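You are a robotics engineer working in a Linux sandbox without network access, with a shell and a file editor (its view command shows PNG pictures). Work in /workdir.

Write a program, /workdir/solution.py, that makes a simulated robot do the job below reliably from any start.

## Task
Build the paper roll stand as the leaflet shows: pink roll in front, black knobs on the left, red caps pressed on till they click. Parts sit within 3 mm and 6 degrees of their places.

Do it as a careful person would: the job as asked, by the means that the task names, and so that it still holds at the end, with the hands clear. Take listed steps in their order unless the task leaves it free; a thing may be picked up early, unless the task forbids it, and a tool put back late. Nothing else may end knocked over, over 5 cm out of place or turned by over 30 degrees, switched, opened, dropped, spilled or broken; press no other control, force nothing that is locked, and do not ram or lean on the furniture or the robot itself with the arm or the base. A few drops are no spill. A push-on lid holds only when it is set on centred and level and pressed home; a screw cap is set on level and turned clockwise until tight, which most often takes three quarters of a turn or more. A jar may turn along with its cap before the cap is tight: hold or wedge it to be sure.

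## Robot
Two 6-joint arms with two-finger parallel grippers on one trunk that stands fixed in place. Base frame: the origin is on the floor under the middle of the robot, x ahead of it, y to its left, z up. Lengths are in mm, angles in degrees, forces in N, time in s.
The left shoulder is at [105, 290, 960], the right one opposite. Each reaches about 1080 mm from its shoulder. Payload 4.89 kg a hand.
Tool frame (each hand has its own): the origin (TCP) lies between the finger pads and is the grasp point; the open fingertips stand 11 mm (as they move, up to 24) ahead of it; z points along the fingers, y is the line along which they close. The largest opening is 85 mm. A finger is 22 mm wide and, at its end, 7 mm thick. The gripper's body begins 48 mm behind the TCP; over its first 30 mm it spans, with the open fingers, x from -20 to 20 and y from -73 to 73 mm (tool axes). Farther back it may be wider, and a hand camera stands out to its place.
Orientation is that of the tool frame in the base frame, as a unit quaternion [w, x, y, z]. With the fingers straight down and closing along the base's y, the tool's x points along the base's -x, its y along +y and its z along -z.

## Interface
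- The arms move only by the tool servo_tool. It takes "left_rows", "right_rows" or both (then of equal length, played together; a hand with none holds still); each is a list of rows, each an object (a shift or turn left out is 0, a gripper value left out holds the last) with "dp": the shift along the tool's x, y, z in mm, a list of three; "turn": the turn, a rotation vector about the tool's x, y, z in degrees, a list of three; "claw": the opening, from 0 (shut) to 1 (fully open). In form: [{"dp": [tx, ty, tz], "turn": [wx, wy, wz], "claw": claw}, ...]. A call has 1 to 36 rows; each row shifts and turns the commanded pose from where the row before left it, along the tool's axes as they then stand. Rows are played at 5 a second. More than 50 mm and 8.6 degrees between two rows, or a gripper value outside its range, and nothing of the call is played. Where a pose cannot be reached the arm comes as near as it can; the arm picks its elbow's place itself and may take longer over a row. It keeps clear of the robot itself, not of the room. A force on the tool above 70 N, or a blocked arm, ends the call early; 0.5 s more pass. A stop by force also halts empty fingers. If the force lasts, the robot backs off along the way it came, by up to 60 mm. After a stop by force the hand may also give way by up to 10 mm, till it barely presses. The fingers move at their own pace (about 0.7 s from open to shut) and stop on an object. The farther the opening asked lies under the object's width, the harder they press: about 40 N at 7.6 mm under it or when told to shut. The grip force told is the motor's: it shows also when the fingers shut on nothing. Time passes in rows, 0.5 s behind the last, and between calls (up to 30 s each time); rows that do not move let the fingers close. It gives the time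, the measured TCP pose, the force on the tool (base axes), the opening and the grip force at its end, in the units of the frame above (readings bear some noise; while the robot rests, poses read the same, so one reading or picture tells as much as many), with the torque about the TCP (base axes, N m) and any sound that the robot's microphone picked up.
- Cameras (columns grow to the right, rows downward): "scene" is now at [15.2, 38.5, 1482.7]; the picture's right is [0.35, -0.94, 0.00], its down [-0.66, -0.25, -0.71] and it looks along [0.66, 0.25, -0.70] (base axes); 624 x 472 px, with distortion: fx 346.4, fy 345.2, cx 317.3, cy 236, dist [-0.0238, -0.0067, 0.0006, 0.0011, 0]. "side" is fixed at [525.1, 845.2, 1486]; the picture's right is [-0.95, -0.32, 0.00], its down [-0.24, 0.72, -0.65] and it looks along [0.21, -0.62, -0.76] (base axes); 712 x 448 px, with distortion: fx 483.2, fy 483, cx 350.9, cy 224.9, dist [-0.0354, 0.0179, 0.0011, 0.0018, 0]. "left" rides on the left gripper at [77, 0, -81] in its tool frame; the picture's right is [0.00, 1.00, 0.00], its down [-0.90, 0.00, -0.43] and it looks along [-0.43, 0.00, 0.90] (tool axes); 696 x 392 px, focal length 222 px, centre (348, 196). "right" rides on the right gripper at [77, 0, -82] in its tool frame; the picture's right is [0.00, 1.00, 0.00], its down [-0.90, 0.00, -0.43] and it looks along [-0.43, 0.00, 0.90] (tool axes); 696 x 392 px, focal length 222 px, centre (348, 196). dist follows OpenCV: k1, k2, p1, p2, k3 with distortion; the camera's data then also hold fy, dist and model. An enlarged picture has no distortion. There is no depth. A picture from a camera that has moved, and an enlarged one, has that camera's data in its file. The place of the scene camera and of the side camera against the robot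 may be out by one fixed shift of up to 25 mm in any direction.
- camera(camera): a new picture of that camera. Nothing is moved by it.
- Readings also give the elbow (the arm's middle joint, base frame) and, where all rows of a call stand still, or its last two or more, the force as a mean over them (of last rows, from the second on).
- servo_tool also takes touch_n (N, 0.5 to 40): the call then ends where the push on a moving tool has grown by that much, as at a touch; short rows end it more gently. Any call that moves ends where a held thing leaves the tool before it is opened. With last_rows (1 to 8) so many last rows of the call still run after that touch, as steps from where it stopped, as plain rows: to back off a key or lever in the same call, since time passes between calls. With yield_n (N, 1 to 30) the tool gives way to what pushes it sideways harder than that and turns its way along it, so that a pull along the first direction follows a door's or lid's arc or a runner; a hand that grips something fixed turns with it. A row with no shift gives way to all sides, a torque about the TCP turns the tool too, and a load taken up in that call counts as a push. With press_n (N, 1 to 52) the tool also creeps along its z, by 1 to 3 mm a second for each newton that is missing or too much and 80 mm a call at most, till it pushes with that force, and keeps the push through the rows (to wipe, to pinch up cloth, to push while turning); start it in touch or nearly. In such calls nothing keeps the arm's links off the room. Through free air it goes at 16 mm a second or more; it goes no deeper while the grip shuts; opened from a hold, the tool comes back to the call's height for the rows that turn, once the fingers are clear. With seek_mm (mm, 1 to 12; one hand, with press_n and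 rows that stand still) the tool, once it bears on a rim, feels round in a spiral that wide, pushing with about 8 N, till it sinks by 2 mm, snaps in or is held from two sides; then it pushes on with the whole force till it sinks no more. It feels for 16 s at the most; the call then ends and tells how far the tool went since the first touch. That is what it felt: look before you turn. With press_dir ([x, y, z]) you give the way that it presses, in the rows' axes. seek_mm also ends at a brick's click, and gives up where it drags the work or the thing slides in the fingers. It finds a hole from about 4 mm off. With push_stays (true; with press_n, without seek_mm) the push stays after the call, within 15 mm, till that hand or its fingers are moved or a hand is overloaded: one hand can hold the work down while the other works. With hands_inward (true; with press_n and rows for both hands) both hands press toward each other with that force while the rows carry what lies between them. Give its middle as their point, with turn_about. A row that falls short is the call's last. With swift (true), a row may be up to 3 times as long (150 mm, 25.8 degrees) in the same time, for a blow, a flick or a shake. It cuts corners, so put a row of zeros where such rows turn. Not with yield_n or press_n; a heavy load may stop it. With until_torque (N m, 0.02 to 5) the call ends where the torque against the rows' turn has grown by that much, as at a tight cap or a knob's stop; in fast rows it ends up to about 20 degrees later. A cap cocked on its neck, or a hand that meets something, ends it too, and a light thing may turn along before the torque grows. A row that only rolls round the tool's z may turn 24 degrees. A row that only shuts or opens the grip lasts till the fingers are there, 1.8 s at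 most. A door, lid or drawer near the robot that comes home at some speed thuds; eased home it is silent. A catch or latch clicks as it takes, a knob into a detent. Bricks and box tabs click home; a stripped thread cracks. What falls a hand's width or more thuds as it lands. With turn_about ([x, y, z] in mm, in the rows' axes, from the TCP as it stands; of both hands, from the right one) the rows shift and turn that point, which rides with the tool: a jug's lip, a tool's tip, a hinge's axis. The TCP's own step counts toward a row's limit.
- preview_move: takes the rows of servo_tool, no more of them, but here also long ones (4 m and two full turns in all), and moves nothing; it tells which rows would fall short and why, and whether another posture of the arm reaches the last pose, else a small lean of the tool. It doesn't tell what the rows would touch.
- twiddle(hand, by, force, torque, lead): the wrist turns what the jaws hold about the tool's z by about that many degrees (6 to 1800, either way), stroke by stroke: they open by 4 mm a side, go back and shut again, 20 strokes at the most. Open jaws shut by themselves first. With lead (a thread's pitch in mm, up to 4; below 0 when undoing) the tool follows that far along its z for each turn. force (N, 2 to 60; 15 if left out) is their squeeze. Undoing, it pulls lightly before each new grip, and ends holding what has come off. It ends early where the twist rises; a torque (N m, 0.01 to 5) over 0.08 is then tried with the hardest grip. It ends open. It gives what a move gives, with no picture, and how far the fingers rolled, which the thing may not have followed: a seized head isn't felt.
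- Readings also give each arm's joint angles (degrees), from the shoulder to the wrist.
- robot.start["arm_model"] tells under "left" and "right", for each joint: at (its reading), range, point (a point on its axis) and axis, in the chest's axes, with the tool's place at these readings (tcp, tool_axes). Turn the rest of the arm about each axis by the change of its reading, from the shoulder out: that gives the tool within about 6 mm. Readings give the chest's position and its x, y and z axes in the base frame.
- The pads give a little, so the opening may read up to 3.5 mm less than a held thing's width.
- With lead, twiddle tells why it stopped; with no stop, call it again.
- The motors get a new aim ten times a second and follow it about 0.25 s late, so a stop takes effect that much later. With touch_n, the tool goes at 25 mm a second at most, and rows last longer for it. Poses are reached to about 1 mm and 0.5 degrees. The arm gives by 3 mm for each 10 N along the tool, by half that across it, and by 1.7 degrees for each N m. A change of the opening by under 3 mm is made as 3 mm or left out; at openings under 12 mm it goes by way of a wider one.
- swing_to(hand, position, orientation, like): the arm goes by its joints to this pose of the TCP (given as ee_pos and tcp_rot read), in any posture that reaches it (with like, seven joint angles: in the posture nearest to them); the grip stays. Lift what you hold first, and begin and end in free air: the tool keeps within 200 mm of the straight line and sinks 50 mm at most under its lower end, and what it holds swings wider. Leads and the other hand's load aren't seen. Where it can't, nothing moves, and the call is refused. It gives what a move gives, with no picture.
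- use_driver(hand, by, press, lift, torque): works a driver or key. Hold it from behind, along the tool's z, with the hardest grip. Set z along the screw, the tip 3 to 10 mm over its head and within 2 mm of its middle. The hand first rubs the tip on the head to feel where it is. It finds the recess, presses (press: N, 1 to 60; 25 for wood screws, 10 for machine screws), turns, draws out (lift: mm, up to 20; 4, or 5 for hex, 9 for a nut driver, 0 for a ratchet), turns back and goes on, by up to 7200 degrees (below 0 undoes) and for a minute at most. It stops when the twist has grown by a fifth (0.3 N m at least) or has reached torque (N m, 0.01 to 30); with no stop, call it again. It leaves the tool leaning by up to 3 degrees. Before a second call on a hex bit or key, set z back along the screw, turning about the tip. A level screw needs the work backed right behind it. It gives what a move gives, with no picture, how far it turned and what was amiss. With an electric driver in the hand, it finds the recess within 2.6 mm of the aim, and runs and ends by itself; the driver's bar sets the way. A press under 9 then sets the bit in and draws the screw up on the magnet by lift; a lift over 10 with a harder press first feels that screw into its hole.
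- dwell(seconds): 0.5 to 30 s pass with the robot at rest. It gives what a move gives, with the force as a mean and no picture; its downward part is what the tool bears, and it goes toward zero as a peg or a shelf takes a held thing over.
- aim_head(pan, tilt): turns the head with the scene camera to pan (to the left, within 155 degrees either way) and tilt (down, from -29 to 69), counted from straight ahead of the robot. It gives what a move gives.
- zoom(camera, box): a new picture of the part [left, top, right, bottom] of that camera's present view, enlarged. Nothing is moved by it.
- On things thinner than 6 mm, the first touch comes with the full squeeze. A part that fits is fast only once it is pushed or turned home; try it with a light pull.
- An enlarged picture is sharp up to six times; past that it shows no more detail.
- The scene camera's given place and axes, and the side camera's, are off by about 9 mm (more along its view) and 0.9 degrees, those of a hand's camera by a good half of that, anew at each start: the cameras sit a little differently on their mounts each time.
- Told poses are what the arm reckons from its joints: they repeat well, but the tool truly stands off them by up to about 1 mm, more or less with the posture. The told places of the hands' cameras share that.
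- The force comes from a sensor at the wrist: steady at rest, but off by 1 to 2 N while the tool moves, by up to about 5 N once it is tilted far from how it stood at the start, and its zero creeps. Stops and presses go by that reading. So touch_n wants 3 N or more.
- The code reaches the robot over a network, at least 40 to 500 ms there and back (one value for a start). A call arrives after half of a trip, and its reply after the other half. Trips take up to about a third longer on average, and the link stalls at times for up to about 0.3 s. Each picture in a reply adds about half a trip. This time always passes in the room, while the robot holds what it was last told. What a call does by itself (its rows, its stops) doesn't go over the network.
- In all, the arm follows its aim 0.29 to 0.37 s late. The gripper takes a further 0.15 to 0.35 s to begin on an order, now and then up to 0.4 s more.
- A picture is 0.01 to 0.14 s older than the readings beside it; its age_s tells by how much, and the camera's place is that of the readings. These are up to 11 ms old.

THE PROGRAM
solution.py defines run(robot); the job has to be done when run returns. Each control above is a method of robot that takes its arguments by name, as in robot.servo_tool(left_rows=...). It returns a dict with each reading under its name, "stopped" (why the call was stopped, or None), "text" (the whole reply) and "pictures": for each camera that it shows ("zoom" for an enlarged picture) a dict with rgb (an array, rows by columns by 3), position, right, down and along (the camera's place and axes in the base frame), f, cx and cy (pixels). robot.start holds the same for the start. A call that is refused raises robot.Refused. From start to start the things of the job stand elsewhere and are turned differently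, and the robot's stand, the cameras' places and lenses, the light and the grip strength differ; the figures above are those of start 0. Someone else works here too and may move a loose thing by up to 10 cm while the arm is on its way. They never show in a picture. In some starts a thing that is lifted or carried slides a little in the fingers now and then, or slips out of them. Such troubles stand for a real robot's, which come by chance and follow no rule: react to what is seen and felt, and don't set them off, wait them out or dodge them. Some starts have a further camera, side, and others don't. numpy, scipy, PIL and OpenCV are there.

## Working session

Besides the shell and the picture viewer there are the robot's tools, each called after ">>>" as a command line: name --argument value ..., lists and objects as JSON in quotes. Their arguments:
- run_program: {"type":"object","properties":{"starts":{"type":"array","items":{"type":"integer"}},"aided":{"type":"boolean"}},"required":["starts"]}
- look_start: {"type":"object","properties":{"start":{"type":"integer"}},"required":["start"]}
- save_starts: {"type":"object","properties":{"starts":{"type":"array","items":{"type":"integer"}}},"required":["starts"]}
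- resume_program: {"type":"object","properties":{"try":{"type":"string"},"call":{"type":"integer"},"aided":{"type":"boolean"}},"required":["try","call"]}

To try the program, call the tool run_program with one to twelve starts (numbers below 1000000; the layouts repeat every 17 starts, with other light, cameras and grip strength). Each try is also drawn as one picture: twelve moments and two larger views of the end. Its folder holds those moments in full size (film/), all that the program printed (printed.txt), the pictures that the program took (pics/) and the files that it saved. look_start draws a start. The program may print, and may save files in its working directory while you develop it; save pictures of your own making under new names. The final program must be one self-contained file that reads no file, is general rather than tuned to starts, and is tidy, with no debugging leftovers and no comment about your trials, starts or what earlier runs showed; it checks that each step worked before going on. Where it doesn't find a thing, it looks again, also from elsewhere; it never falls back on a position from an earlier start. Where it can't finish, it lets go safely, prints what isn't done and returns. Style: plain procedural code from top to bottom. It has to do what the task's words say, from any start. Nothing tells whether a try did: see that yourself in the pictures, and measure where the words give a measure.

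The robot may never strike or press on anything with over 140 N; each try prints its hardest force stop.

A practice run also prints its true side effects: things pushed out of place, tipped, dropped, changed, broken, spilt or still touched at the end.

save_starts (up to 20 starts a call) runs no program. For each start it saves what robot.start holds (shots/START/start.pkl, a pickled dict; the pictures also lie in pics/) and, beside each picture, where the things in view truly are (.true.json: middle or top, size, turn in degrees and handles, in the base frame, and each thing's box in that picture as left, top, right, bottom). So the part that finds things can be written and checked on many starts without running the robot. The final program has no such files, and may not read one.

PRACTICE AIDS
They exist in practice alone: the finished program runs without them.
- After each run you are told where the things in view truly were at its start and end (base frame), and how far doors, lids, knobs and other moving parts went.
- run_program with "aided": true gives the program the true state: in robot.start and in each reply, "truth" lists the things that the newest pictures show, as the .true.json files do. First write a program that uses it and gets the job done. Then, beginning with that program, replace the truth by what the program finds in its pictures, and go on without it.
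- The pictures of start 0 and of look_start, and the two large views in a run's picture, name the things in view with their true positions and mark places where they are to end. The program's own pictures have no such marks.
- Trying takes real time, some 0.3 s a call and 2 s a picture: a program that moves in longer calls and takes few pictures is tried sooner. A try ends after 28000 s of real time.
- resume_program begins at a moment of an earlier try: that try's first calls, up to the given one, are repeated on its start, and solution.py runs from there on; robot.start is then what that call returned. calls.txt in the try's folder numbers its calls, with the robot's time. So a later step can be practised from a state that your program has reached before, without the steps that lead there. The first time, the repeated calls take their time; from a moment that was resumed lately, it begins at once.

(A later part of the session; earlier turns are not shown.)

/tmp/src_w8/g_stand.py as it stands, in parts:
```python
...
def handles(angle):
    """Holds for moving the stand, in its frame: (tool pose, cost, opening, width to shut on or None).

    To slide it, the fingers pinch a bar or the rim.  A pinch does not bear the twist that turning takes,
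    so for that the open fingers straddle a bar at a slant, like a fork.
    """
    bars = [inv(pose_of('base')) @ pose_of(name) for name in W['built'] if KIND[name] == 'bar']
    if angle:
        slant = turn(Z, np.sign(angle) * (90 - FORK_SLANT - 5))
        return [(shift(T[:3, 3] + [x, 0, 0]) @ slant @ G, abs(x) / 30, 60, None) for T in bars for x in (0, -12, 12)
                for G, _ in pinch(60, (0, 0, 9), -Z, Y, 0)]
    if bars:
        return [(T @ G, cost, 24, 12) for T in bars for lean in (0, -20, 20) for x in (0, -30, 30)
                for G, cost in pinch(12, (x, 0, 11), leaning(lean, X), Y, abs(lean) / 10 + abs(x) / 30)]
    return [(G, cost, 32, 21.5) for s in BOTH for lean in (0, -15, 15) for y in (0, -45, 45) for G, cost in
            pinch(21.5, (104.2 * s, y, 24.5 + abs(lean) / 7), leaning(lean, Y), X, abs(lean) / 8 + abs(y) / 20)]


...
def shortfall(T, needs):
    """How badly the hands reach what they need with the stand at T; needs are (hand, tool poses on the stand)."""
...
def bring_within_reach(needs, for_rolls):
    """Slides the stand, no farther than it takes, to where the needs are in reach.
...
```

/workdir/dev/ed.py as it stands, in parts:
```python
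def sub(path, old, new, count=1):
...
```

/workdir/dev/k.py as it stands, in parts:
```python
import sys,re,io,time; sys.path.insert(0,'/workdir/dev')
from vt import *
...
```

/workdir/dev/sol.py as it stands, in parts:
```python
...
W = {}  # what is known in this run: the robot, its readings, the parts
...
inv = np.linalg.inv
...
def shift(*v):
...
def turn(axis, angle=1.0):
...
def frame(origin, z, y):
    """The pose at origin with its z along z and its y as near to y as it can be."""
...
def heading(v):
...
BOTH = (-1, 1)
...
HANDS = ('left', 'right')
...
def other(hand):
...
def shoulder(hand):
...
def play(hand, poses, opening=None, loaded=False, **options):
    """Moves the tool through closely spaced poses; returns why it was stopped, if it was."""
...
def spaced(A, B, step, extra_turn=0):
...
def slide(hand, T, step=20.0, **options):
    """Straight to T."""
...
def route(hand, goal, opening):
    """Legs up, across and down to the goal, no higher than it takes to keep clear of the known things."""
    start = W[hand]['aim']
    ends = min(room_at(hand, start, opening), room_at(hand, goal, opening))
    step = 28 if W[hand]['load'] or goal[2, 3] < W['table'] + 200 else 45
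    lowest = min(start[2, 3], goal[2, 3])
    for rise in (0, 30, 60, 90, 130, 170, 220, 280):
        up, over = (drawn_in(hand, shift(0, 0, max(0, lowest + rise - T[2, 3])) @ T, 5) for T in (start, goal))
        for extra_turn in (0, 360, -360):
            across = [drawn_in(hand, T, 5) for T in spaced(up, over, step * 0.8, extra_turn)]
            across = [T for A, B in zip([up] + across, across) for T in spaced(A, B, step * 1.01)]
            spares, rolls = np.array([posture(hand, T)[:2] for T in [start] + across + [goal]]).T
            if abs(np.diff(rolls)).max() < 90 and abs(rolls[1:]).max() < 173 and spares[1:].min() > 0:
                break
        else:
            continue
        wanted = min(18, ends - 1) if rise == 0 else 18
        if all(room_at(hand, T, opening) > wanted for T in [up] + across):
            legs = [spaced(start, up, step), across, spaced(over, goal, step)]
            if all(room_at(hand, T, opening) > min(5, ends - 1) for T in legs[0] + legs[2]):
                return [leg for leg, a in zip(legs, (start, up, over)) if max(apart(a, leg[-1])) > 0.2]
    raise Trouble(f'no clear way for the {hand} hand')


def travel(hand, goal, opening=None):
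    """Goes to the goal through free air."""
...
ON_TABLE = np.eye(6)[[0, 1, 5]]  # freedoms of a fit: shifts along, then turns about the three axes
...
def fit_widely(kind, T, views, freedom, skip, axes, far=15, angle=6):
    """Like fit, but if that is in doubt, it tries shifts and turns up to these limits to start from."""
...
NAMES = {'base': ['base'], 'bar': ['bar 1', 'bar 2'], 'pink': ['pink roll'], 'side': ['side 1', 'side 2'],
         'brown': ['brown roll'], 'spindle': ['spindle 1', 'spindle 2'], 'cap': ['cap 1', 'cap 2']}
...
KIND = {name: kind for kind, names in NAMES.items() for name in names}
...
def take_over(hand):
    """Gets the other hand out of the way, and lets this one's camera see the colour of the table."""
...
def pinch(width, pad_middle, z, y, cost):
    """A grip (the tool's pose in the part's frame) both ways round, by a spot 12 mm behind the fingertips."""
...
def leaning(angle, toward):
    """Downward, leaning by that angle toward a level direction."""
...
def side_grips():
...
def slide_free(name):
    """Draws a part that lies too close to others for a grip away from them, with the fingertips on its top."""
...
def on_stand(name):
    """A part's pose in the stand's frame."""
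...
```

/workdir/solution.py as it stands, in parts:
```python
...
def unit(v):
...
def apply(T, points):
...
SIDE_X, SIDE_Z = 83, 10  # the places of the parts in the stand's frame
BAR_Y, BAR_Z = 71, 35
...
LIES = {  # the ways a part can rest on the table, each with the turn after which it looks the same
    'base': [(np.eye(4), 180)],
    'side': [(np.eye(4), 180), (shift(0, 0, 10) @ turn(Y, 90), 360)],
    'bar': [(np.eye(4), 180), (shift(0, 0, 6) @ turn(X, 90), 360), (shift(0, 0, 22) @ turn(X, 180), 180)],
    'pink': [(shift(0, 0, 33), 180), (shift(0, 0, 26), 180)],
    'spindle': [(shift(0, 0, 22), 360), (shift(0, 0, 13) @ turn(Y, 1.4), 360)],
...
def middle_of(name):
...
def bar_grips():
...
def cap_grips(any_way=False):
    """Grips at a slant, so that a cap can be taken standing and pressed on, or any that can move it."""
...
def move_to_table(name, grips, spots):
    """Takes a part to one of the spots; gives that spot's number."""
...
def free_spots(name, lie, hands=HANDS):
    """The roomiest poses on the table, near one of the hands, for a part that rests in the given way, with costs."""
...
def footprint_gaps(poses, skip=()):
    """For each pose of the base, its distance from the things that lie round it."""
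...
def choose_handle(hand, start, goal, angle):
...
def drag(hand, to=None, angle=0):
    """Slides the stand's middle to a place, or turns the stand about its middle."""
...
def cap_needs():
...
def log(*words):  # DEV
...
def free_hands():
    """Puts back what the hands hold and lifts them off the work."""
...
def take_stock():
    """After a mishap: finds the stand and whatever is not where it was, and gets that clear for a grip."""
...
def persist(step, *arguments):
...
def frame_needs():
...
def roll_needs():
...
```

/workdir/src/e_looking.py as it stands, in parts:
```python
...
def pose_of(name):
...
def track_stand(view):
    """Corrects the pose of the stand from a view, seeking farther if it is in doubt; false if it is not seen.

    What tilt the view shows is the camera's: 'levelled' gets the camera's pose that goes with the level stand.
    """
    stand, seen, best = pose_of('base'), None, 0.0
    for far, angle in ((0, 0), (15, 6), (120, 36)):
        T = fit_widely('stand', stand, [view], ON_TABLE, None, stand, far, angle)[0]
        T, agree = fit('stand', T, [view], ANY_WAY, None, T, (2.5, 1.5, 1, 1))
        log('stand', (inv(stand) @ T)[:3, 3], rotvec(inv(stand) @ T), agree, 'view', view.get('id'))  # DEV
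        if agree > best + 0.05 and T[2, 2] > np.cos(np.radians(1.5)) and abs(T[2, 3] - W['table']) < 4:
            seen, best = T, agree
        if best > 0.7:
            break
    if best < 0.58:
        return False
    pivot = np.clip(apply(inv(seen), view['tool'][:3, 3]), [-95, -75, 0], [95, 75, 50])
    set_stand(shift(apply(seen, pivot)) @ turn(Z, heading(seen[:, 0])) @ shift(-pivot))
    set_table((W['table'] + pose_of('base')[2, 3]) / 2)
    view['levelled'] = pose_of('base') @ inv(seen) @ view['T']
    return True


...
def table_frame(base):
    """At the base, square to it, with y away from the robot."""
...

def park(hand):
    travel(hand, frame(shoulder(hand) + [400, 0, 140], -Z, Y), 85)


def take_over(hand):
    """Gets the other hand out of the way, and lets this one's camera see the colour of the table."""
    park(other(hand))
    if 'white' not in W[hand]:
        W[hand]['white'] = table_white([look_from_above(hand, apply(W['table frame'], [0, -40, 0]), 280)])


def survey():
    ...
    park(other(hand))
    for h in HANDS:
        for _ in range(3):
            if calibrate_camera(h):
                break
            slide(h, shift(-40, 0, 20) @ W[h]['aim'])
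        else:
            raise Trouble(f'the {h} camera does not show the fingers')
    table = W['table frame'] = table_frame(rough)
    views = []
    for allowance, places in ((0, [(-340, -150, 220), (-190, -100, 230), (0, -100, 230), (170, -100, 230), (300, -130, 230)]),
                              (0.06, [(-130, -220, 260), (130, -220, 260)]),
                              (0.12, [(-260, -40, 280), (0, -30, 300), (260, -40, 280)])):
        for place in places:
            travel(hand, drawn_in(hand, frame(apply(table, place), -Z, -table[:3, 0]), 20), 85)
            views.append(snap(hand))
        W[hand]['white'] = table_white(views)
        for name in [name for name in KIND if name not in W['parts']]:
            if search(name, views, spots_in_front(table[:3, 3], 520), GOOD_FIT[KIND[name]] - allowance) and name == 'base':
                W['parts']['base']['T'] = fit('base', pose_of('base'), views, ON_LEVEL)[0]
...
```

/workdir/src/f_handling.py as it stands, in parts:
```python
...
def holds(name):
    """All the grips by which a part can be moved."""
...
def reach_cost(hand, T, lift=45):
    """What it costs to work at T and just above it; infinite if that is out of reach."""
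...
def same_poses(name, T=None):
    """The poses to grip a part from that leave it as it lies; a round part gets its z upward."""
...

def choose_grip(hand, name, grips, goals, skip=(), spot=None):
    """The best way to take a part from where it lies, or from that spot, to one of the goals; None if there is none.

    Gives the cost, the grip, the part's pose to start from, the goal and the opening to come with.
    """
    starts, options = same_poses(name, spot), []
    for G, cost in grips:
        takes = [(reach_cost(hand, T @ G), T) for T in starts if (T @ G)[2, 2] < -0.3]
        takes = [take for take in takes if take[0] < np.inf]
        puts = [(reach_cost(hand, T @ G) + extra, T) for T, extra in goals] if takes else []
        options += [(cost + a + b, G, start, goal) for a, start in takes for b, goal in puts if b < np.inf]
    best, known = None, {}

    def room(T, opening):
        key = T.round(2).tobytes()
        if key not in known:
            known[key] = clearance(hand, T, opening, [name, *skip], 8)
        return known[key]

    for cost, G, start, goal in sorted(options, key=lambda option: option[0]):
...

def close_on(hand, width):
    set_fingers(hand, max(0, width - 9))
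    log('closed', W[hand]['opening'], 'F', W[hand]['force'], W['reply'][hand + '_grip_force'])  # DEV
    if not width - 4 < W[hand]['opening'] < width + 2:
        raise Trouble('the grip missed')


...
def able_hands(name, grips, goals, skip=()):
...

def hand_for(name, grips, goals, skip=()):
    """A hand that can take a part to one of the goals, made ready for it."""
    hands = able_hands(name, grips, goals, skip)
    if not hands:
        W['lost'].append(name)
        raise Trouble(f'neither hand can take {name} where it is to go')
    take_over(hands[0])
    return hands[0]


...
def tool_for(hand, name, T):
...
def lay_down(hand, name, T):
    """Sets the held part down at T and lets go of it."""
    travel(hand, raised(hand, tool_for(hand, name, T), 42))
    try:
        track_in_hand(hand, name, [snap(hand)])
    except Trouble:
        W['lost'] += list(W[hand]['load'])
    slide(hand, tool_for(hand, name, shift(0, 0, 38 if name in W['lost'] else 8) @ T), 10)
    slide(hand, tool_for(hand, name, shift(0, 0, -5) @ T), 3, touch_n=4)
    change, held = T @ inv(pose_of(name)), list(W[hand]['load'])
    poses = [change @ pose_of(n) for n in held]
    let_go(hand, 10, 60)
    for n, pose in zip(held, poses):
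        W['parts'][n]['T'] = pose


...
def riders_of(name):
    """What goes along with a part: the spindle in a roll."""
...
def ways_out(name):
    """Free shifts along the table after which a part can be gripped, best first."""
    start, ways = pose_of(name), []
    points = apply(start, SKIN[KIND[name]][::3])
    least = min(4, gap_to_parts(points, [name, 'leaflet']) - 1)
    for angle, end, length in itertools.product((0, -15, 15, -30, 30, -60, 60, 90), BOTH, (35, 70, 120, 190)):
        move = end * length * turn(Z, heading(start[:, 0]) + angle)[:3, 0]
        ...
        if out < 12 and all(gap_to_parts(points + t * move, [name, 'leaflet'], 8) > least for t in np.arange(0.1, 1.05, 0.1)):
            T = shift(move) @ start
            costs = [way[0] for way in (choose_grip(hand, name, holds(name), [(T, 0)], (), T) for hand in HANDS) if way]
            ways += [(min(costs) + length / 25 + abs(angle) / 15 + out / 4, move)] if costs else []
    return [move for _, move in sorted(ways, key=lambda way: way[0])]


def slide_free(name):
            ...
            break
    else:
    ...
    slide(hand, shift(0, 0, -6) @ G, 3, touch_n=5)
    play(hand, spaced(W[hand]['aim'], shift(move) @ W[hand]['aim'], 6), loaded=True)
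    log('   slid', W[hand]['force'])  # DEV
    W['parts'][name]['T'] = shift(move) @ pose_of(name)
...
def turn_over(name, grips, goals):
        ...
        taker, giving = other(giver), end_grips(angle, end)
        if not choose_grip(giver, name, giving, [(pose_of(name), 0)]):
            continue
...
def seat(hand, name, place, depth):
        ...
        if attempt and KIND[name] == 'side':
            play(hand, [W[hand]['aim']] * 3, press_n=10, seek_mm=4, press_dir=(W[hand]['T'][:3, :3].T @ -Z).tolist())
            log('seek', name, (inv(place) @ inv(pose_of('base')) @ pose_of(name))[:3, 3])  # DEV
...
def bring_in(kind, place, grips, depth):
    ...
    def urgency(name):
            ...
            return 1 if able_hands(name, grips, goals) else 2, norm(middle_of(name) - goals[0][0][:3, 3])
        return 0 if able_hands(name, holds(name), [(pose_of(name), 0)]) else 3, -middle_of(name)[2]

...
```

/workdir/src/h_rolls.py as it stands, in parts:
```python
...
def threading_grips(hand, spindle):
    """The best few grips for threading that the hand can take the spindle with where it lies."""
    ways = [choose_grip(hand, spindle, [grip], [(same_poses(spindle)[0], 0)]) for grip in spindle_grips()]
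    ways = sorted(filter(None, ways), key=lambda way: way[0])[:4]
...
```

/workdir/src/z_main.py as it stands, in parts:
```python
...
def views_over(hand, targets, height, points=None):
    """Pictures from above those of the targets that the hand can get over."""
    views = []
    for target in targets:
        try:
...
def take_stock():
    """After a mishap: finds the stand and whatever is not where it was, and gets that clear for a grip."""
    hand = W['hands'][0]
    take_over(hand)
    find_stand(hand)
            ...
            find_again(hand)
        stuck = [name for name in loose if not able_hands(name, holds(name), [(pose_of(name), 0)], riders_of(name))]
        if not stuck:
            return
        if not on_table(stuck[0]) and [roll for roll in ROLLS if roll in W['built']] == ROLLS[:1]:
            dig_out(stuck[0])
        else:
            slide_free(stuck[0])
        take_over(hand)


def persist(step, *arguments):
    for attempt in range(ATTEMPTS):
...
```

```bash
cd /workdir; cp -r src /tmp/src_w9; cat > /tmp/e1.py <<'E'
import sys; sys.path.insert(0,'/workdir/dev')
from ed import *
sub('e_looking.py','''    """Corrects the pose of the stand from a view, seeking farther if it is in doubt; false if it is not seen.

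    What tilt the view shows is the camera's: 'levelled' gets the camera's pose that goes with the level stand.
    """
    stand, seen, best = pose_of('base'), None, 0.0
    for far, angle in ((0, 0), (15, 6), (120, 36)):
        T = fit_widely('stand', stand, [view], ON_TABLE, None, stand, far, angle)[0]
''','''    """Corrects the pose of the stand from a view, seeking farther if it is in doubt; false if it is not seen.

    The ends of the grooves can pass for the edge of the board, so the fit also starts from both sides of that.
    What tilt the view shows is the camera's: 'levelled' gets the camera's pose that goes with the level stand.
    """
    stand, seen, best = pose_of('base'), None, 0.0
    for y, far, angle in ((0, 0, 0), (12, 0, 0), (-12, 0, 0), (0, 15, 6), (0, 120, 36)):
        if best > (0.7 if far else 0.95):
            break
        T = fit_widely('stand', stand @ shift(0, y, 0), [view], ON_TABLE, None, stand, far, angle)[0]
''')
sub('e_looking.py','''            seen, best = T, agree
        if best > 0.7:
            break
''','''            seen, best = T, agree
''')
sub('e_looking.py','''def park(hand):
    travel(hand, frame(shoulder(hand) + [400, 0, 140], -Z, Y), 85)
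''','''def park(hand):
    """Takes a hand out to its own side, clear of the other arm's way to the kit."""
    side = np.sign(shoulder(hand)[1])
    bearing = side * heading(W['table frame'][:3, 3] - shoulder(hand))
    travel(hand, shift(shoulder(hand)) @ turn(Z, side * max(0, bearing + 35)) @ frame([400, 0, 160], -Z, Y), 85)
''')
sub('e_looking.py','''    park(other(hand))
    for h in HANDS:
''','''    table = W['table frame'] = table_frame(rough)
    park(other(hand))
    for h in HANDS:
''')
sub('e_looking.py','''    table = W['table frame'] = table_frame(rough)
    views = []
''','''    views = []
''')
# choose_grip without goals
sub('f_handling.py','''def choose_grip(hand, name, grips, goals, skip=(), spot=None):
    """The best way to take a part from where it lies, or from that spot, to one of the goals; None if there is none.

    Gives the cost, the grip, the part's pose to start from, the goal and the opening to come with.
    """
    starts, options = same_poses(name, spot), []
    for G, cost in grips:
        takes = [(reach_cost(hand, T @ G), T) for T in starts if (T @ G)[2, 2] < -0.3]
        takes = [take for take in takes if take[0] < np.inf]
        puts = [(reach_cost(hand, T @ G) + extra, T) for T, extra in goals] if takes else []
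        options += [(cost + a + b, G, start, goal) for a, start in takes for b, goal in puts if b < np.inf]
''','''def choose_grip(hand, name, grips, goals=None, skip=(), spot=None):
    """The best way to take a part from where it lies, or from that spot, to one of the goals if any are given.

    Gives the cost, the grip, the part's pose to start from, the goal and the opening to come with, or else None.
    """
    starts, options = same_poses(name, spot), []
    for G, cost in grips:
        takes = [(reach_cost(hand, T @ G), T) for T in starts if (T @ G)[2, 2] < -0.3]
        takes = [take for take in takes if take[0] < np.inf]
        puts = [(reach_cost(hand, T @ G) + extra, T) for T, extra in goals] if takes and goals else []
        options += [(cost + a + b, G, start, goal) for a, start in takes
                    for b, goal in ([(a, start)] if goals is None else puts) if b < np.inf]
''')
sub('f_handling.py','''def hand_for(name, grips, goals, skip=()):''','''def can_be_taken(name):
    return bool(able_hands(name, holds(name), None, riders_of(name)))


def hand_for(name, grips, goals, skip=()):''')
sub('f_handling.py','''            T = shift(move) @ start
            costs = [way[0] for way in (choose_grip(hand, name, holds(name), [(T, 0)], (), T) for hand in HANDS) if way]
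''','''            grips = [choose_grip(hand, name, holds(name), spot=shift(move) @ start) for hand in HANDS]
            costs = [grip[0] for grip in grips if grip]
''')
sub('f_handling.py',"choose_grip(giver, name, giving, [(pose_of(name), 0)])","choose_grip(giver, name, giving)")
sub('f_handling.py',"0 if able_hands(name, holds(name), [(pose_of(name), 0)]) else 3","0 if can_be_taken(name) else 3")
sub('h_rolls.py',"choose_grip(hand, spindle, [grip], [(same_poses(spindle)[0], 0)])","choose_grip(hand, spindle, [grip])")
sub('z_main.py',"if not able_hands(name, holds(name), [(pose_of(name), 0)], riders_of(name))]","if not can_be_taken(name)]")
sub('f_handling.py','''    play(hand, spaced(W[hand]['aim'], shift(move) @ W[hand]['aim'], 6), loaded=True)
''','''    start = W[hand]['aim']
    play(hand, [start] * 4 + spaced(start, shift(move) @ start, 6), press_n=6, press_dir=downward(hand))
''')
sub('f_handling.py','''press_dir=(W[hand]['T'][:3, :3].T @ -Z).tolist())''','''press_dir=downward(hand))''')
sub('f_handling.py','''def close_on(hand, width):''','''def downward(hand):
    """Straight down, in the tool's axes."""
    return (-W[hand]['aim'][2, :3]).tolist()


def close_on(hand, width):''')
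sub('f_handling.py','''    slide(hand, tool_for(hand, name, shift(0, 0, -5) @ T), 3, touch_n=4)
''','''    slide(hand, tool_for(hand, name, shift(0, 0, -5) @ T), 3, touch_n=4)
    if name not in W['lost'] and (pose_of(name) - T)[2, 3] > 4:  # the arm may give way after a touch
        slide(hand, tool_for(hand, name, shift(0, 0, 2) @ T), 3)
''')
E
python /tmp/e1.py; grep -n "able_hands\|hand_for" src/*.py | head -30
```

```text
src/f_handling.py:172:def able_hands(name, grips, goals, skip=()):
src/f_handling.py:177:    return bool(able_hands(name, holds(name), None, riders_of(name)))
src/f_handling.py:180:def hand_for(name, grips, goals, skip=()):
src/f_handling.py:182:    hands = able_hands(name, grips, goals, skip)
src/f_handling.py:260:    hand = hand_for(name, grips, spots, riders_of(name))
src/f_handling.py:366:    if not able_hands(name, post_grips(), upright):
src/f_handling.py:520:            return 1 if able_hands(name, grips, goals) else 2, norm(middle_of(name) - goals[0][0][:3, 3])
src/f_handling.py:526:        if able_hands(name, grips, goals):
src/f_handling.py:532:    hand = hand_for(name, grips, goals)
src/h_rolls.py:104:        if able_hands(spindle, spindle_grips(True), spots):
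src/h_rolls.py:124:            if able_hands(roll, roll_grips(), spots):
src/h_rolls.py:229:        hand = hand_for(roll, roll_grips(), goals, [spindle])
src/h_rolls.py:340:            hand = hand_for(roll, roll_grips(), goals, [spindle])
```

```bash
cd /workdir; cat > /tmp/e2.py <<'E'
import sys; sys.path.insert(0,'/workdir/dev')
from ed import *
sub('g_stand.py','''    To slide it, the fingers pinch a bar or the rim.  A pinch''','''    To slide it, the fingers pinch a bar, the rim or a side.  A pinch''')
sub('g_stand.py','''    bars = [inv(pose_of('base')) @ pose_of(name) for name in W['built'] if KIND[name] == 'bar']
''','''    bars, sides = ([on_stand(name) for name in W['built'] if KIND[name] == kind] for kind in ('bar', 'side'))
''')
sub('g_stand.py','''    return [(G, cost, 32, 21.5) for s in BOTH for lean in (0, -15, 15) for y in (0, -45, 45) for G, cost in
            pinch(21.5, (104.2 * s, y, 24.5 + abs(lean) / 7), leaning(lean, Y), X, abs(lean) / 8 + abs(y) / 20)]
''','''    rim = [(G, cost, 32, 21.5) for s in BOTH for lean in (0, -15, 15) for y in (0, -45, 45) for G, cost in
           pinch(21.5, (104.2 * s, y, 24.5 + abs(lean) / 7), leaning(lean, Y), X, abs(lean) / 8 + abs(y) / 20)]
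    return rim + [(T @ G, cost + 4, 32, 20) for T in sides for G, cost in side_grips()]
''')
sub('g_stand.py','''    hand = W['hands'][0]
    bar = min(NAMES''','''    hand, W['needs'] = W['hands'][0], (needs, for_rolls)
    bar = min(NAMES''')
sub('z_main.py','''    """After a mishap: finds the stand and whatever is not where it was, and gets that clear for a grip."""''','''    """After a mishap: finds the stand and whatever is not where it was, and gets all that back within grasp."""''')
sub('z_main.py','''        if not stuck:
            return
''','''        if not stuck:
            break
''')
sub('z_main.py','''            slide_free(stuck[0])
        take_over(hand)
''','''            slide_free(stuck[0])
        take_over(hand)
    if shortfall(pose_of('base'), W['needs'][0]) == np.inf:
        bring_within_reach(*W['needs'])
''')
E
python /tmp/e2.py; python dev/build.py; OMP_NUM_THREADS=1 timeout 570 python dev/dry.py; cat dev/t_sab.py | head -40
```

```text
2485 lines
0 left built 10 drags 0 t 539 cpu 26 ok
1 left built 10 drags 0 t 534 cpu 24 ok
2 left built 10 drags 4 t 707 cpu 46 ok
3 left built 10 drags 0 t 541 cpu 37 ok
4 left built 10 drags 0 t 541 cpu 35 ok
5 left built 10 drags 0 t 529 cpu 28 ok
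6 left built 10 drags 0 t 529 cpu 29 ok
7 left built 10 drags 1 t 562 cpu 27 ok
8 left built 10 drags 0 t 541 cpu 23 ok
9 right built 10 drags 1 t 553 cpu 41 ok
10 left built 10 drags 1 t 569 cpu 30 ok
11 right built 10 drags 3 t 630 cpu 44 ok
12 left built 10 drags 2 t 636 cpu 41 ok
13 left built 10 drags 0 t 537 cpu 28 ok
14 left built 10 drags 0 t 535 cpu 29 ok
15 left built 10 drags 0 t 526 cpu 25 ok
16 right built 10 drags 1 t 565 cpu 60 ok
_pick_up = pick_up
SAB = {}
def pick_up(hand, name, *a, **k):
    if not SAB:
        SAB['todo'] = PLAN(int(round(W['robot'].start['left_ee_pos'][0] * 10)))
        print('sabotage', SAB['todo'])
    r = _pick_up(hand, name, *a, **k)
    kind = KIND[name] + ('+' if k.get('riders') else '')
    if kind in SAB['todo']:
        SAB['todo'].remove(kind)
        arm = W[hand]
        slide(hand, raised(hand, arm['aim'], 30))
        T, m = pose_of(name), middle_of(name)
        axis = T[:3, 1] if kind == 'side' else arm['aim'][:3, 1] if kind == 'cap' else T[:3, 0]
        tilt = {'side': 25, 'bar': 45, 'cap': 40}.get(kind, 0)
        aside = 50 * W['table frame'][:3, :3] @ [0.6, -0.8, 0] * (kind in ('spindle', 'pink', 'brown'))
        opts = [shift(m + aside) @ turn(axis, s * tilt) @ shift(-m) @ arm['aim'] for s in BOTH]
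        slide(hand, max(opts, key=lambda G: min(room_at(hand, G), spare_reach(hand, G))))
        set_fingers(hand, 85)
        log('SABOTAGE', name)
        names, arm['load'] = list(arm['load']), {}
        W['lost'] += names
        raise Trouble(f'{name} dropped for a test')
    return r
def PLAN(n):
    return [['side', 'cap'], ['bar', 'spindle']][n % 2]
```

```bash
cd /workdir; cat > dev/t_misc.py <<'E'
def t_slide(name, move):
    global ways_out
    keep = ways_out
    ways_out = lambda n: [W['table frame'][:3, :3] @ move]
    before = middle_of(name)
    try:
        slide_free(name)
    except Trouble as t:
        log('TEST slide failed', t)
    ways_out = keep
    planned = middle_of(name)
    take_stock()
    log('TEST slide', name, planned - before, middle_of(name) - before)


def t_away():
    hand = W['hands'][0]
    stand = pose_of('base')
    out = unit((stand[:3, 3] - shoulder(hand)) * [1, 1, 0])
    for d in range(10, 90, 5):
        goal = shift(d * out) @ stand
        if footprint_gaps([goal])[0] < 5 or not choose_handle(hand, stand, goal, 0):
            d -= 5
            break
        if shortfall(goal, frame_needs()) == np.inf:
            break
    log('TEST away', d)
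    drag(hand, stand[:3, 3] + d * out, 0)
    log('TEST away done', pose_of('base')[:3, 3] - stand[:3, 3], shortfall(pose_of('base'), frame_needs()))


def t_cap():
    cap = 'cap 1'
    for k in (1, 2):
        move_to_table(cap, cap_grips(True), free_spots(cap, LIES['cap'][k][0], ['right']))
        log('TEST cap', pose_of(cap)[2])


def tried(f, *a):
    try:
        f(*a)
    except Trouble as t:
        log('TEST TROUBLE', f.__name__, t)
        free_hands(); take_stock()


def build():
    persist(survey)
    persist(bring_within_reach, frame_needs(), False)
    for s in BOTH:
        persist(build_in, 'side', shift(s * SIDE_X, 0, SIDE_Z), side_grips(), 14)
    tried(t_slide, 'cap 2', np.array([-35., -20, 0]))
    bar = min(NAMES['bar'], key=lambda n: apply(inv(W['table frame']), middle_of(n))[1])
    tried(t_slide, bar, np.array([50., 0, 0]))
    tried(t_away)
    for s in (1, -1):
        persist(build_in, 'bar', shift(0, s * BAR_Y, BAR_Z), bar_grips(), 20)
    persist(bring_within_reach, cap_needs() + roll_needs(), True)
    persist(hang_rolls)
    tried(t_cap)
    for roll in ('brown roll', 'pink roll'):
        persist(press_cap, roll)
    take_over(W['hands'][0])
    for roll in ('brown roll', 'pink roll'):
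        persist(centre, roll)
    persist(check_stand)
E
python dev/build.py append dev/t_misc.py; tail -5 solution.py
```

```text
2553 lines
        persist(press_cap, roll)
    take_over(W['hands'][0])
    for roll in ('brown roll', 'pink roll'):
        persist(centre, roll)
    persist(check_stand)
```

>>> run_program --starts '[112,113,145,148]'

```text
start 112: the program ran to its end; ended at 996 s after 438 calls; force stops 0; side effects: none; picture: runs/031_start112/film.png
truly, at the start (base frame, mm): roll stand base middle [903.0, 218.0, 752.0], turned -98.0 degrees; slotted side middle [849.0, 53.0, 787.0], turned -82.0 degrees; notched bar middle [692.0, 170.0, 751.0], turned -88.0 degrees; slotted side middle [788.0, -11.0, 787.0], turned -91.0 degrees; notched bar middle [749.0, 267.0, 751.0], turned -95.0 degrees; pink bag paper roll middle [908.0, 526.0, 775.0], turned -91.0 degrees; spindle middle [742.0, 511.0, 762.0], turned 4.0 degrees; brown bag paper roll middle [906.0, 451.0, 775.0], turned -91.0 degrees; spindle middle [790.0, 515.0, 762.0], turned -175.0 degrees; spindle cap middle [797.0, -122.0, 751.0], turned -68.0 degrees; spindle cap middle [932.0, -58.0, 751.0], turned -161.0 degrees; blue sleeve middle [717.0, -245.0, 774.0], turned -90.0 degrees; plain tube middle [717.0, -330.0, 787.0], turned -90.0 degrees; pink sleeve middle [805.0, -245.0, 774.0], turned -90.0 degrees; plain tube middle [805.0, -330.0, 787.0], turned -90.0 degrees; spindle rest middle [766.0, 513.0, 751.0], turned 4.0 degrees
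truly, at the end (base frame, mm): roll stand base middle [884.0, 236.0, 752.0], turned -93.0 degrees; slotted side middle [889.0, 318.0, 797.0], turned -93.0 degrees; notched bar middle [813.0, 239.0, 786.0], turned -94.0 degrees; slotted side middle [879.0, 153.0, 797.0], turned -93.0 degrees; notched bar middle [955.0, 231.0, 786.0], turned -93.0 degrees; pink bag paper roll middle [851.0, 237.0, 824.0], turned 177.0 degrees; spindle middle [851.0, 242.0, 826.0], turned -3.0 degrees; brown bag paper roll middle [918.0, 232.0, 824.0], turned 177.0 degrees; spindle middle [919.0, 238.0, 826.0], turned 177.0 degrees; spindle cap middle [912.0, 128.0, 826.0], turned 177.0 degrees; spindle cap middle [844.0, 132.0, 826.0], turned 177.0 degrees; spindle rest middle [765.0, 513.0, 751.0], turned 4.0 degrees; roll cradle middle [907.0, 489.0, 750.0], turned -91.0 degrees; plain tube middle [717.0, -330.0, 787.0], turned -90.0 degrees
The stand is built.

start 113: the program ran to its end; ended at 1112 s after 483 calls; force stops 0; side effects: none; picture: runs/031_start113/film.png
truly, at the start (base frame, mm): roll stand base middle [763.0, -521.0, 752.0], turned -45.0 degrees; slotted side middle [590.0, -590.0, 787.0], turned -148.0 degrees; notched bar middle [544.0, -431.0, 751.0], turned -127.0 degrees; slotted side middle [511.0, -595.0, 787.0], turned -135.0 degrees; notched bar middle [652.0, -415.0, 751.0], turned -142.0 degrees; pink bag paper roll middle [968.0, -376.0, 775.0], turned -142.0 degrees; spindle middle [806.0, -206.0, 762.0], turned -53.0 degrees; brown bag paper roll middle [909.0, -422.0, 775.0], turned -142.0 degrees; spindle middle [836.0, -245.0, 762.0], turned 128.0 degrees; spindle cap middle [477.0, -629.0, 751.0], turned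 -135.0 degrees; spindle cap middle [510.0, -670.0, 751.0], turned 92.0 degrees; pink sleeve middle [361.0, -778.0, 774.0], turned -135.0 degrees; green sleeve middle [423.0, -840.0, 774.0], turned -135.0 degrees
truly, at the end (base frame, mm): roll stand base middle [672.0, -472.0, 752.0], turned -107.0 degrees; slotted side middle [697.0, -393.0, 797.0], turned -107.0 degrees; notched bar middle [604.0, -450.0, 786.0], turned 73.0 degrees; slotted side middle [647.0, -551.0, 797.0], turned -107.0 degrees; notched bar middle [739.0, -493.0, 786.0], turned 72.0 degrees; pink bag paper roll middle [639.0, -462.0, 824.0], turned -17.0 degrees; spindle middle [641.0, -458.0, 826.0], turned 163.0 degrees; brown bag paper roll middle [704.0, -482.0, 824.0], turned -17.0 degrees; spindle middle [705.0, -479.0, 826.0], turned -17.0 degrees; spindle cap middle [672.0, -584.0, 826.0], turned 163.0 degrees; spindle cap middle [608.0, -563.0, 826.0], turned -17.0 degrees; green sleeve middle [423.0, -840.0, 774.0], turned -135.0 degrees; plain tube middle [238.0, -776.0, 787.0], turned -135.0 degrees; paper roll stand leaflet middle [966.0, -725.0, 873.0], turned -136.0 degrees
The stand is built.

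start 145: the program ran to its end; ended at 530 s after 196 calls; force stops 0; side effects: none; picture: runs/031_start145/film.png
truly, at the start (base frame, mm): roll stand base middle [699.0, -476.0, 752.0], turned -134.0 degrees; slotted side middle [555.0, -552.0, 787.0], turned -138.0 degrees; notched bar middle [648.0, -252.0, 751.0], turned -127.0 degrees; slotted side middle [548.0, -645.0, 787.0], turned -152.0 degrees; notched bar middle [626.0, -353.0, 751.0], turned -141.0 degrees; pink bag paper roll middle [935.0, -337.0, 775.0], turned -123.0 degrees; spindle middle [848.0, -153.0, 762.0], turned -38.0 degrees; brown bag paper roll middle [894.0, -400.0, 775.0], turned -123.0 degrees; spindle middle [886.0, -183.0, 762.0], turned 143.0 degrees; spindle cap middle [367.0, -630.0, 751.0], turned 12.0 degrees; spindle cap middle [483.0, -713.0, 751.0], turned -29.0 degrees; spindle rest middle [867.0, -168.0, 751.0], turned -37.0 degrees; blue sleeve middle [263.0, -680.0, 774.0], turned -135.0 degrees; pink sleeve middle [325.0, -742.0, 774.0], turned -135.0 degrees; green sleeve middle [387.0, -805.0, 774.0], turned -135.0 degrees
truly, at the end (base frame, mm): roll stand base middle [730.0, -477.0, 752.0], turned -133.0 degrees; slotted side middle [786.0, -417.0, 797.0], turned -133.0 degrees; notched bar middle [613.0, -287.0, 751.0], turned -126.0 degrees; slotted side middle [673.0, -538.0, 797.0], turned -133.0 degrees; notched bar middle [626.0, -353.0, 751.0], turned -141.0 degrees; pink bag paper roll middle [935.0, -337.0, 775.0], turned -123.0 degrees; spindle middle [848.0, -153.0, 762.0], turned -38.0 degrees; brown bag paper roll middle [894.0, -400.0, 775.0], turned -123.0 degrees; spindle middle [886.0, -183.0, 762.0],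 turned 143.0 degrees; spindle cap middle [376.0, -596.0, 751.0], turned 12.0 degrees; spindle cap middle [483.0, -713.0, 751.0], turned -29.0 degrees; spindle rest middle [867.0, -168.0, 751.0], turned -37.0 degrees; roll cradle middle [914.0, -369.0, 750.0], turned -123.0 degrees
build_in: neither hand can take bar 2 where it is to go
build_in: neither hand can take bar 2 where it is to go
build_in: neither hand can take bar 2 where it is to go
build_in: neither hand can take bar 2 where it is to go
build_in: neither hand can take bar 2 where it is to go
build_in: neither hand can take bar 2 where it is to go
build_in: neither hand can take bar 2 where it is to go
build_in: neither hand can take bar 2 where it is to go
build_in: neither hand can take bar 2 where it is to go
build_in: neither hand can take bar 2 where it is to go
Not finished: neither hand can take bar 2 where it is to go.  Parts not built in: bar 1, bar 2, pink roll, brown roll, spindle 1, spindle 2, cap 1, cap 2

start 148: the program ran to its end; ended at 1146 s after 500 calls; force stops 0; side effects: none; picture: runs/031_start148/film.png
truly, at the start (base frame, mm): roll stand base middle [863.0, 204.0, 752.0], turned -3.0 degrees; slotted side middle [769.0, 36.0, 787.0], turned -85.0 degrees; notched bar middle [653.0, 201.0, 751.0], turned -91.0 degrees; slotted side middle [723.0, -18.0, 787.0], turned -85.0 degrees; notched bar middle [698.0, 227.0, 751.0], turned -83.0 degrees; pink bag paper roll middle [861.0, 463.0, 775.0], turned -81.0 degrees; spindle middle [686.0, 493.0, 762.0], turned 0.0 degrees; brown bag paper roll middle [873.0, 389.0, 775.0], turned -81.0 degrees; spindle middle [734.0, 493.0, 762.0], turned -179.0 degrees; spindle cap middle [677.0, -86.0,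 751.0], turned -100.0 degrees; spindle cap middle [898.0, -40.0, 751.0], turned -90.0 degrees; blue sleeve middle [667.0, -245.0, 774.0], turned -90.0 degrees; spindle rest middle [710.0, 493.0, 751.0], turned 0.0 degrees; pink sleeve middle [755.0, -245.0, 774.0], turned -90.0 degrees; plain tube middle [667.0, -330.0, 787.0], turned -90.0 degrees; green sleeve middle [843.0, -245.0, 774.0], turned -90.0 degrees
truly, at the end (base frame, mm): roll stand base middle [807.0, 163.0, 752.0], turned -78.0 degrees; slotted side middle [790.0, 244.0, 797.0], turned 102.0 degrees; notched bar middle [738.0, 149.0, 786.0], turned -78.0 degrees; slotted side middle [824.0, 82.0, 797.0], turned 102.0 degrees; notched bar middle [876.0, 178.0, 786.0], turned -78.0 degrees; pink bag paper roll middle [774.0, 157.0, 824.0], turned -168.0 degrees; spindle middle [773.0, 159.0, 826.0], turned 12.0 degrees; brown bag paper roll middle [840.0, 169.0, 824.0], turned -168.0 degrees; spindle middle [839.0, 174.0, 826.0], turned -168.0 degrees; spindle cap middle [862.0, 66.0, 826.0], turned -168.0 degrees; spindle cap middle [796.0, 51.0, 826.0], turned -168.0 degrees; pink sleeve middle [755.0, -245.0, 774.0], turned -90.0 degrees; blue sleeve middle [667.0, -245.0, 774.0], turned -90.0 degrees; green sleeve middle [843.0, -245.0, 774.0], turned -90.0 degrees; plain tube middle [667.0, -330.0, 787.0], turned -90.0 degrees; roll cradle middle [867.0, 426.0, 750.0], turned -81.0 degrees
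build_in: bar 2 is not where it was
The stand is built.
```

```bash
cd /workdir; for s in 112 113 145 148; do echo == $s; grep -h "TEST\|slid \|stand cost\|\] drag\|dragging\|TROUBLE" runs/031_start$s/log.txt | sed 's/  */ /g' | cut -c1-150 | head -24; done
```

```text
== 112
[54|15] stand cost inf 7.13 3.66
[59|16] drag [903.06 217.84] -97.74 -> [875.35 236.75 739.21] 0 grip [-104.2 0. 36.58] [ 0. 0. -1.]
[71|22] dragging [ 4.2 -3.8 -0.1] [-0.03, -0.03, 0.74] 21.7 2.09 1.33
[78|27] stand cost 8.58 6.19 2.73
[83|28] drag [883.58 234.32] -95.83 -> [875.35 236.75 739.6 ] 0 grip [-104.2 0. 36.58] [ 0. 0. -1.]
[92|34] dragging [ 4.1 -2.2 -0.3] [0.11, -0.04, 0.53] 21.7 1.26 0.91
[181|79] slid [ 1. -1.1 6.2]
[203|91] TEST slide cap 2 [-15.1 37.38 0. ] [-12.92 34.09 -0.1 ]
[219|95] slid [0.2 4.3 7.7]
[245|107] TEST slide bar 2 [ -6.74 -49.54 0. ] [ -4.46 -48.91 0.09]
[245|107] TEST away 10
[245|107] drag [879.68 236.33] -94.67 -> [889.43 234.14 739.56] 0 grip [83. 0. 98.15] [ 0. 0. -1.]
[263|113] dragging [-8.2 2. 4. ] [-0.04, 0.24, 0.38] 19.9 3.04 0.85
[270|118] TEST away done [ 4.24 -0.96 0.04] 6.02
[746|328] TEST cap [ 0. 0. 1. 752.42]
[798|347] TEST cap [ -1. 0. 0. 761.42]
== 113
[143|57] slid [-0.4 -1.6 6. ]
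[169|69] TEST slide cap 2 [10.76 38.85 0. ] [ 9.35 32.48 0.1 ]
[186|73] slid [2.4 3. 8.4]
[213|85] TEST slide bar 2 [-35.5 -35.21 0. ] [-34.31 -33.53 -0.45]
[213|85] TEST away 20
[213|85] drag [ 762.64 -521.42] -45.41 -> [ 782.43 -524.28 739.12] 0 grip [-83. -0. 98.15] [ 0. 0. -1.]
[232|91] dragging [-14.3 0.6 5.4] [0.25, 0.64, -0.25] 20.0 4.37 1.54
[239|96] TEST away done [11.58 -1.97 0.03] 0.33
[320|136] stand cost inf 9.7 9.7
[334|137] drag [ 774.87 -523.48] -46.48 -> [ 688.07 -487.55 739.04] 0 grip [ 0. -71. 58.34] [ 0. 0. -1.]
[348|143] dragging [12.1 -5.1 1.7] [-0.1, -0.1, -0.61] 12.4 4.68 1.35
[355|148] drag [ 695.87 -491.66] -48.04 -> [ 688.07 -487.55 739.04] -58.75 grip [-0. 71. 50.69] [ 0. 0. -1.]
[371|153] dragging [0.6 0.4 0.4] [-0.05, 0.08, -0.01] 60.5 0.85 0.01
[375|154] dragging [ 0.5 0.7 -0.1] [-0.1, 0.08, -0.02] 60.5 1.06 0.36
[376|155] dragging [ 3.3 4.8 -0.2] [-0.18, 0.06, 0.81] 61.2 3.3 1.72
[383|160] drag [ 697.26 -490. ] -107.1 -> [ 668.07 -467.55 739.04] 0 grip [ 0. -71. 58.34] [ 0. 0. -1.]
[398|166] dragging [ 9.6 -7. 0. ] [-0.01, 0.01, -0.2] 12.1 4.5 0.53
[836|352] TEST TROUBLE t_cap cap 1 slipped out of the fingers
== 145
[134|60] slid [-0.3 -2.6 5.7]
[155|70] TEST slide cap 2 [10.16 39.01 0. ] [ 9.94 33.75 -0.06]
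[171|74] slid [1.5 1.3 5.4]
[192|86] TEST slide bar 1 [-34.95 -35.76 0. ] [-34.32 -35.54 -0.31]
[192|86] TEST away 40
[192|86] drag [ 698.93 -475.57] -134.36 -> [ 738.78 -479.03 739.36] 0 grip [83. 0. 98.15] [ 0. 0. -1.]
[211|92] dragging [-15.5 0.7 7. ] [-0.26, 0.55, 0.19] 20.0 3.88 1.81
[218|97] TEST away done [30.89 -1.78 -0.4 ] 0.33
[218|97] TROUBLE neither hand can take bar 2 where it is to go
[245|108] TROUBLE neither hand can take bar 2 where it is to go
[282|119] TROUBLE neither hand can take bar 2 where it is to go
[318|130] TROUBLE neither hand can take bar 2 where it is to go
[355|141] TROUBLE neither hand can take bar 2 where it is to go
[390|152] TROUBLE neither hand can take bar 2 where it is to go
[426|163] TROUBLE neither hand can take bar 2 where it is to go
[462|174] TROUBLE neither hand can take bar 2 where it is to go
[497|185] TROUBLE neither hand can take bar 2 where it is to go
[530|196] TROUBLE neither hand can take bar 2 where it is to go
== 148
[151|59] slid [ 0.9 -2.2 7. ]
[176|71] TEST slide cap 2 [-17.97 36.08 0. ] [-15.49 31.12 0.02]
[192|75] slid [-0.9 2.6 4.1]
[219|87] TEST slide bar 1 [ -2.85 -49.92 0. ] [ -1.11 -49.62 -0.05]
[219|87] TEST away 15
[219|87] drag [862.66 203.79] -3.24 -> [877.14 199.89 739.27] 0 grip [-83. 0. 98.15] [ 0. 0. -1.]
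[237|93] dragging [-9.8 3.1 1.7] [0.03, 0.65, 0.09] 20.0 3.21 1.22
[245|98] TEST away done [ 8.6 -1.66 0.13] 7.82
[251|102] TROUBLE bar 2 is not where it was
[365|154] stand cost inf 7.98 7.98
[380|155] drag [871.1 201.46] -3.23 -> [800.18 161.95 739.23] 0 grip [ 0. 71. 58.34] [ 0. 0. -1.]
[393|161] dragging [ 9.5 7.1 -0.4] [0.02, -0.2, 0.57] 12.5 4.67 1.3
[400|166] drag [807.74 165.23] -1.28 -> [800.18 161.95 739.23] -75.04 grip [ -0. -71. 50.69] [ 0. 0. -1.]
[414|171] dragging [-0.8 0.1 -0.1] [-0.01, -0.11, 0.0] 60.0 0.54 0.19
[417|172] dragging [-1. -0.6 1. ] [-0.14, -0.08, 1.4] 63.5 1.58 2.11
[420|173] dragging [ 0.7 -1.2 1.3] [-0.19, -0.13, 1.28] 55.2 0.0 0.0
[421|174] dragging [-3.5 -0.6 -0.5] [-0.06, -0.1, 0.18] 60.5 0.86 0.45
[842|359] TEST cap [ 0. -0. 1. 752.15]
[842|359] TEST TROUBLE t_cap neither hand can take cap 1 where it is to go
```

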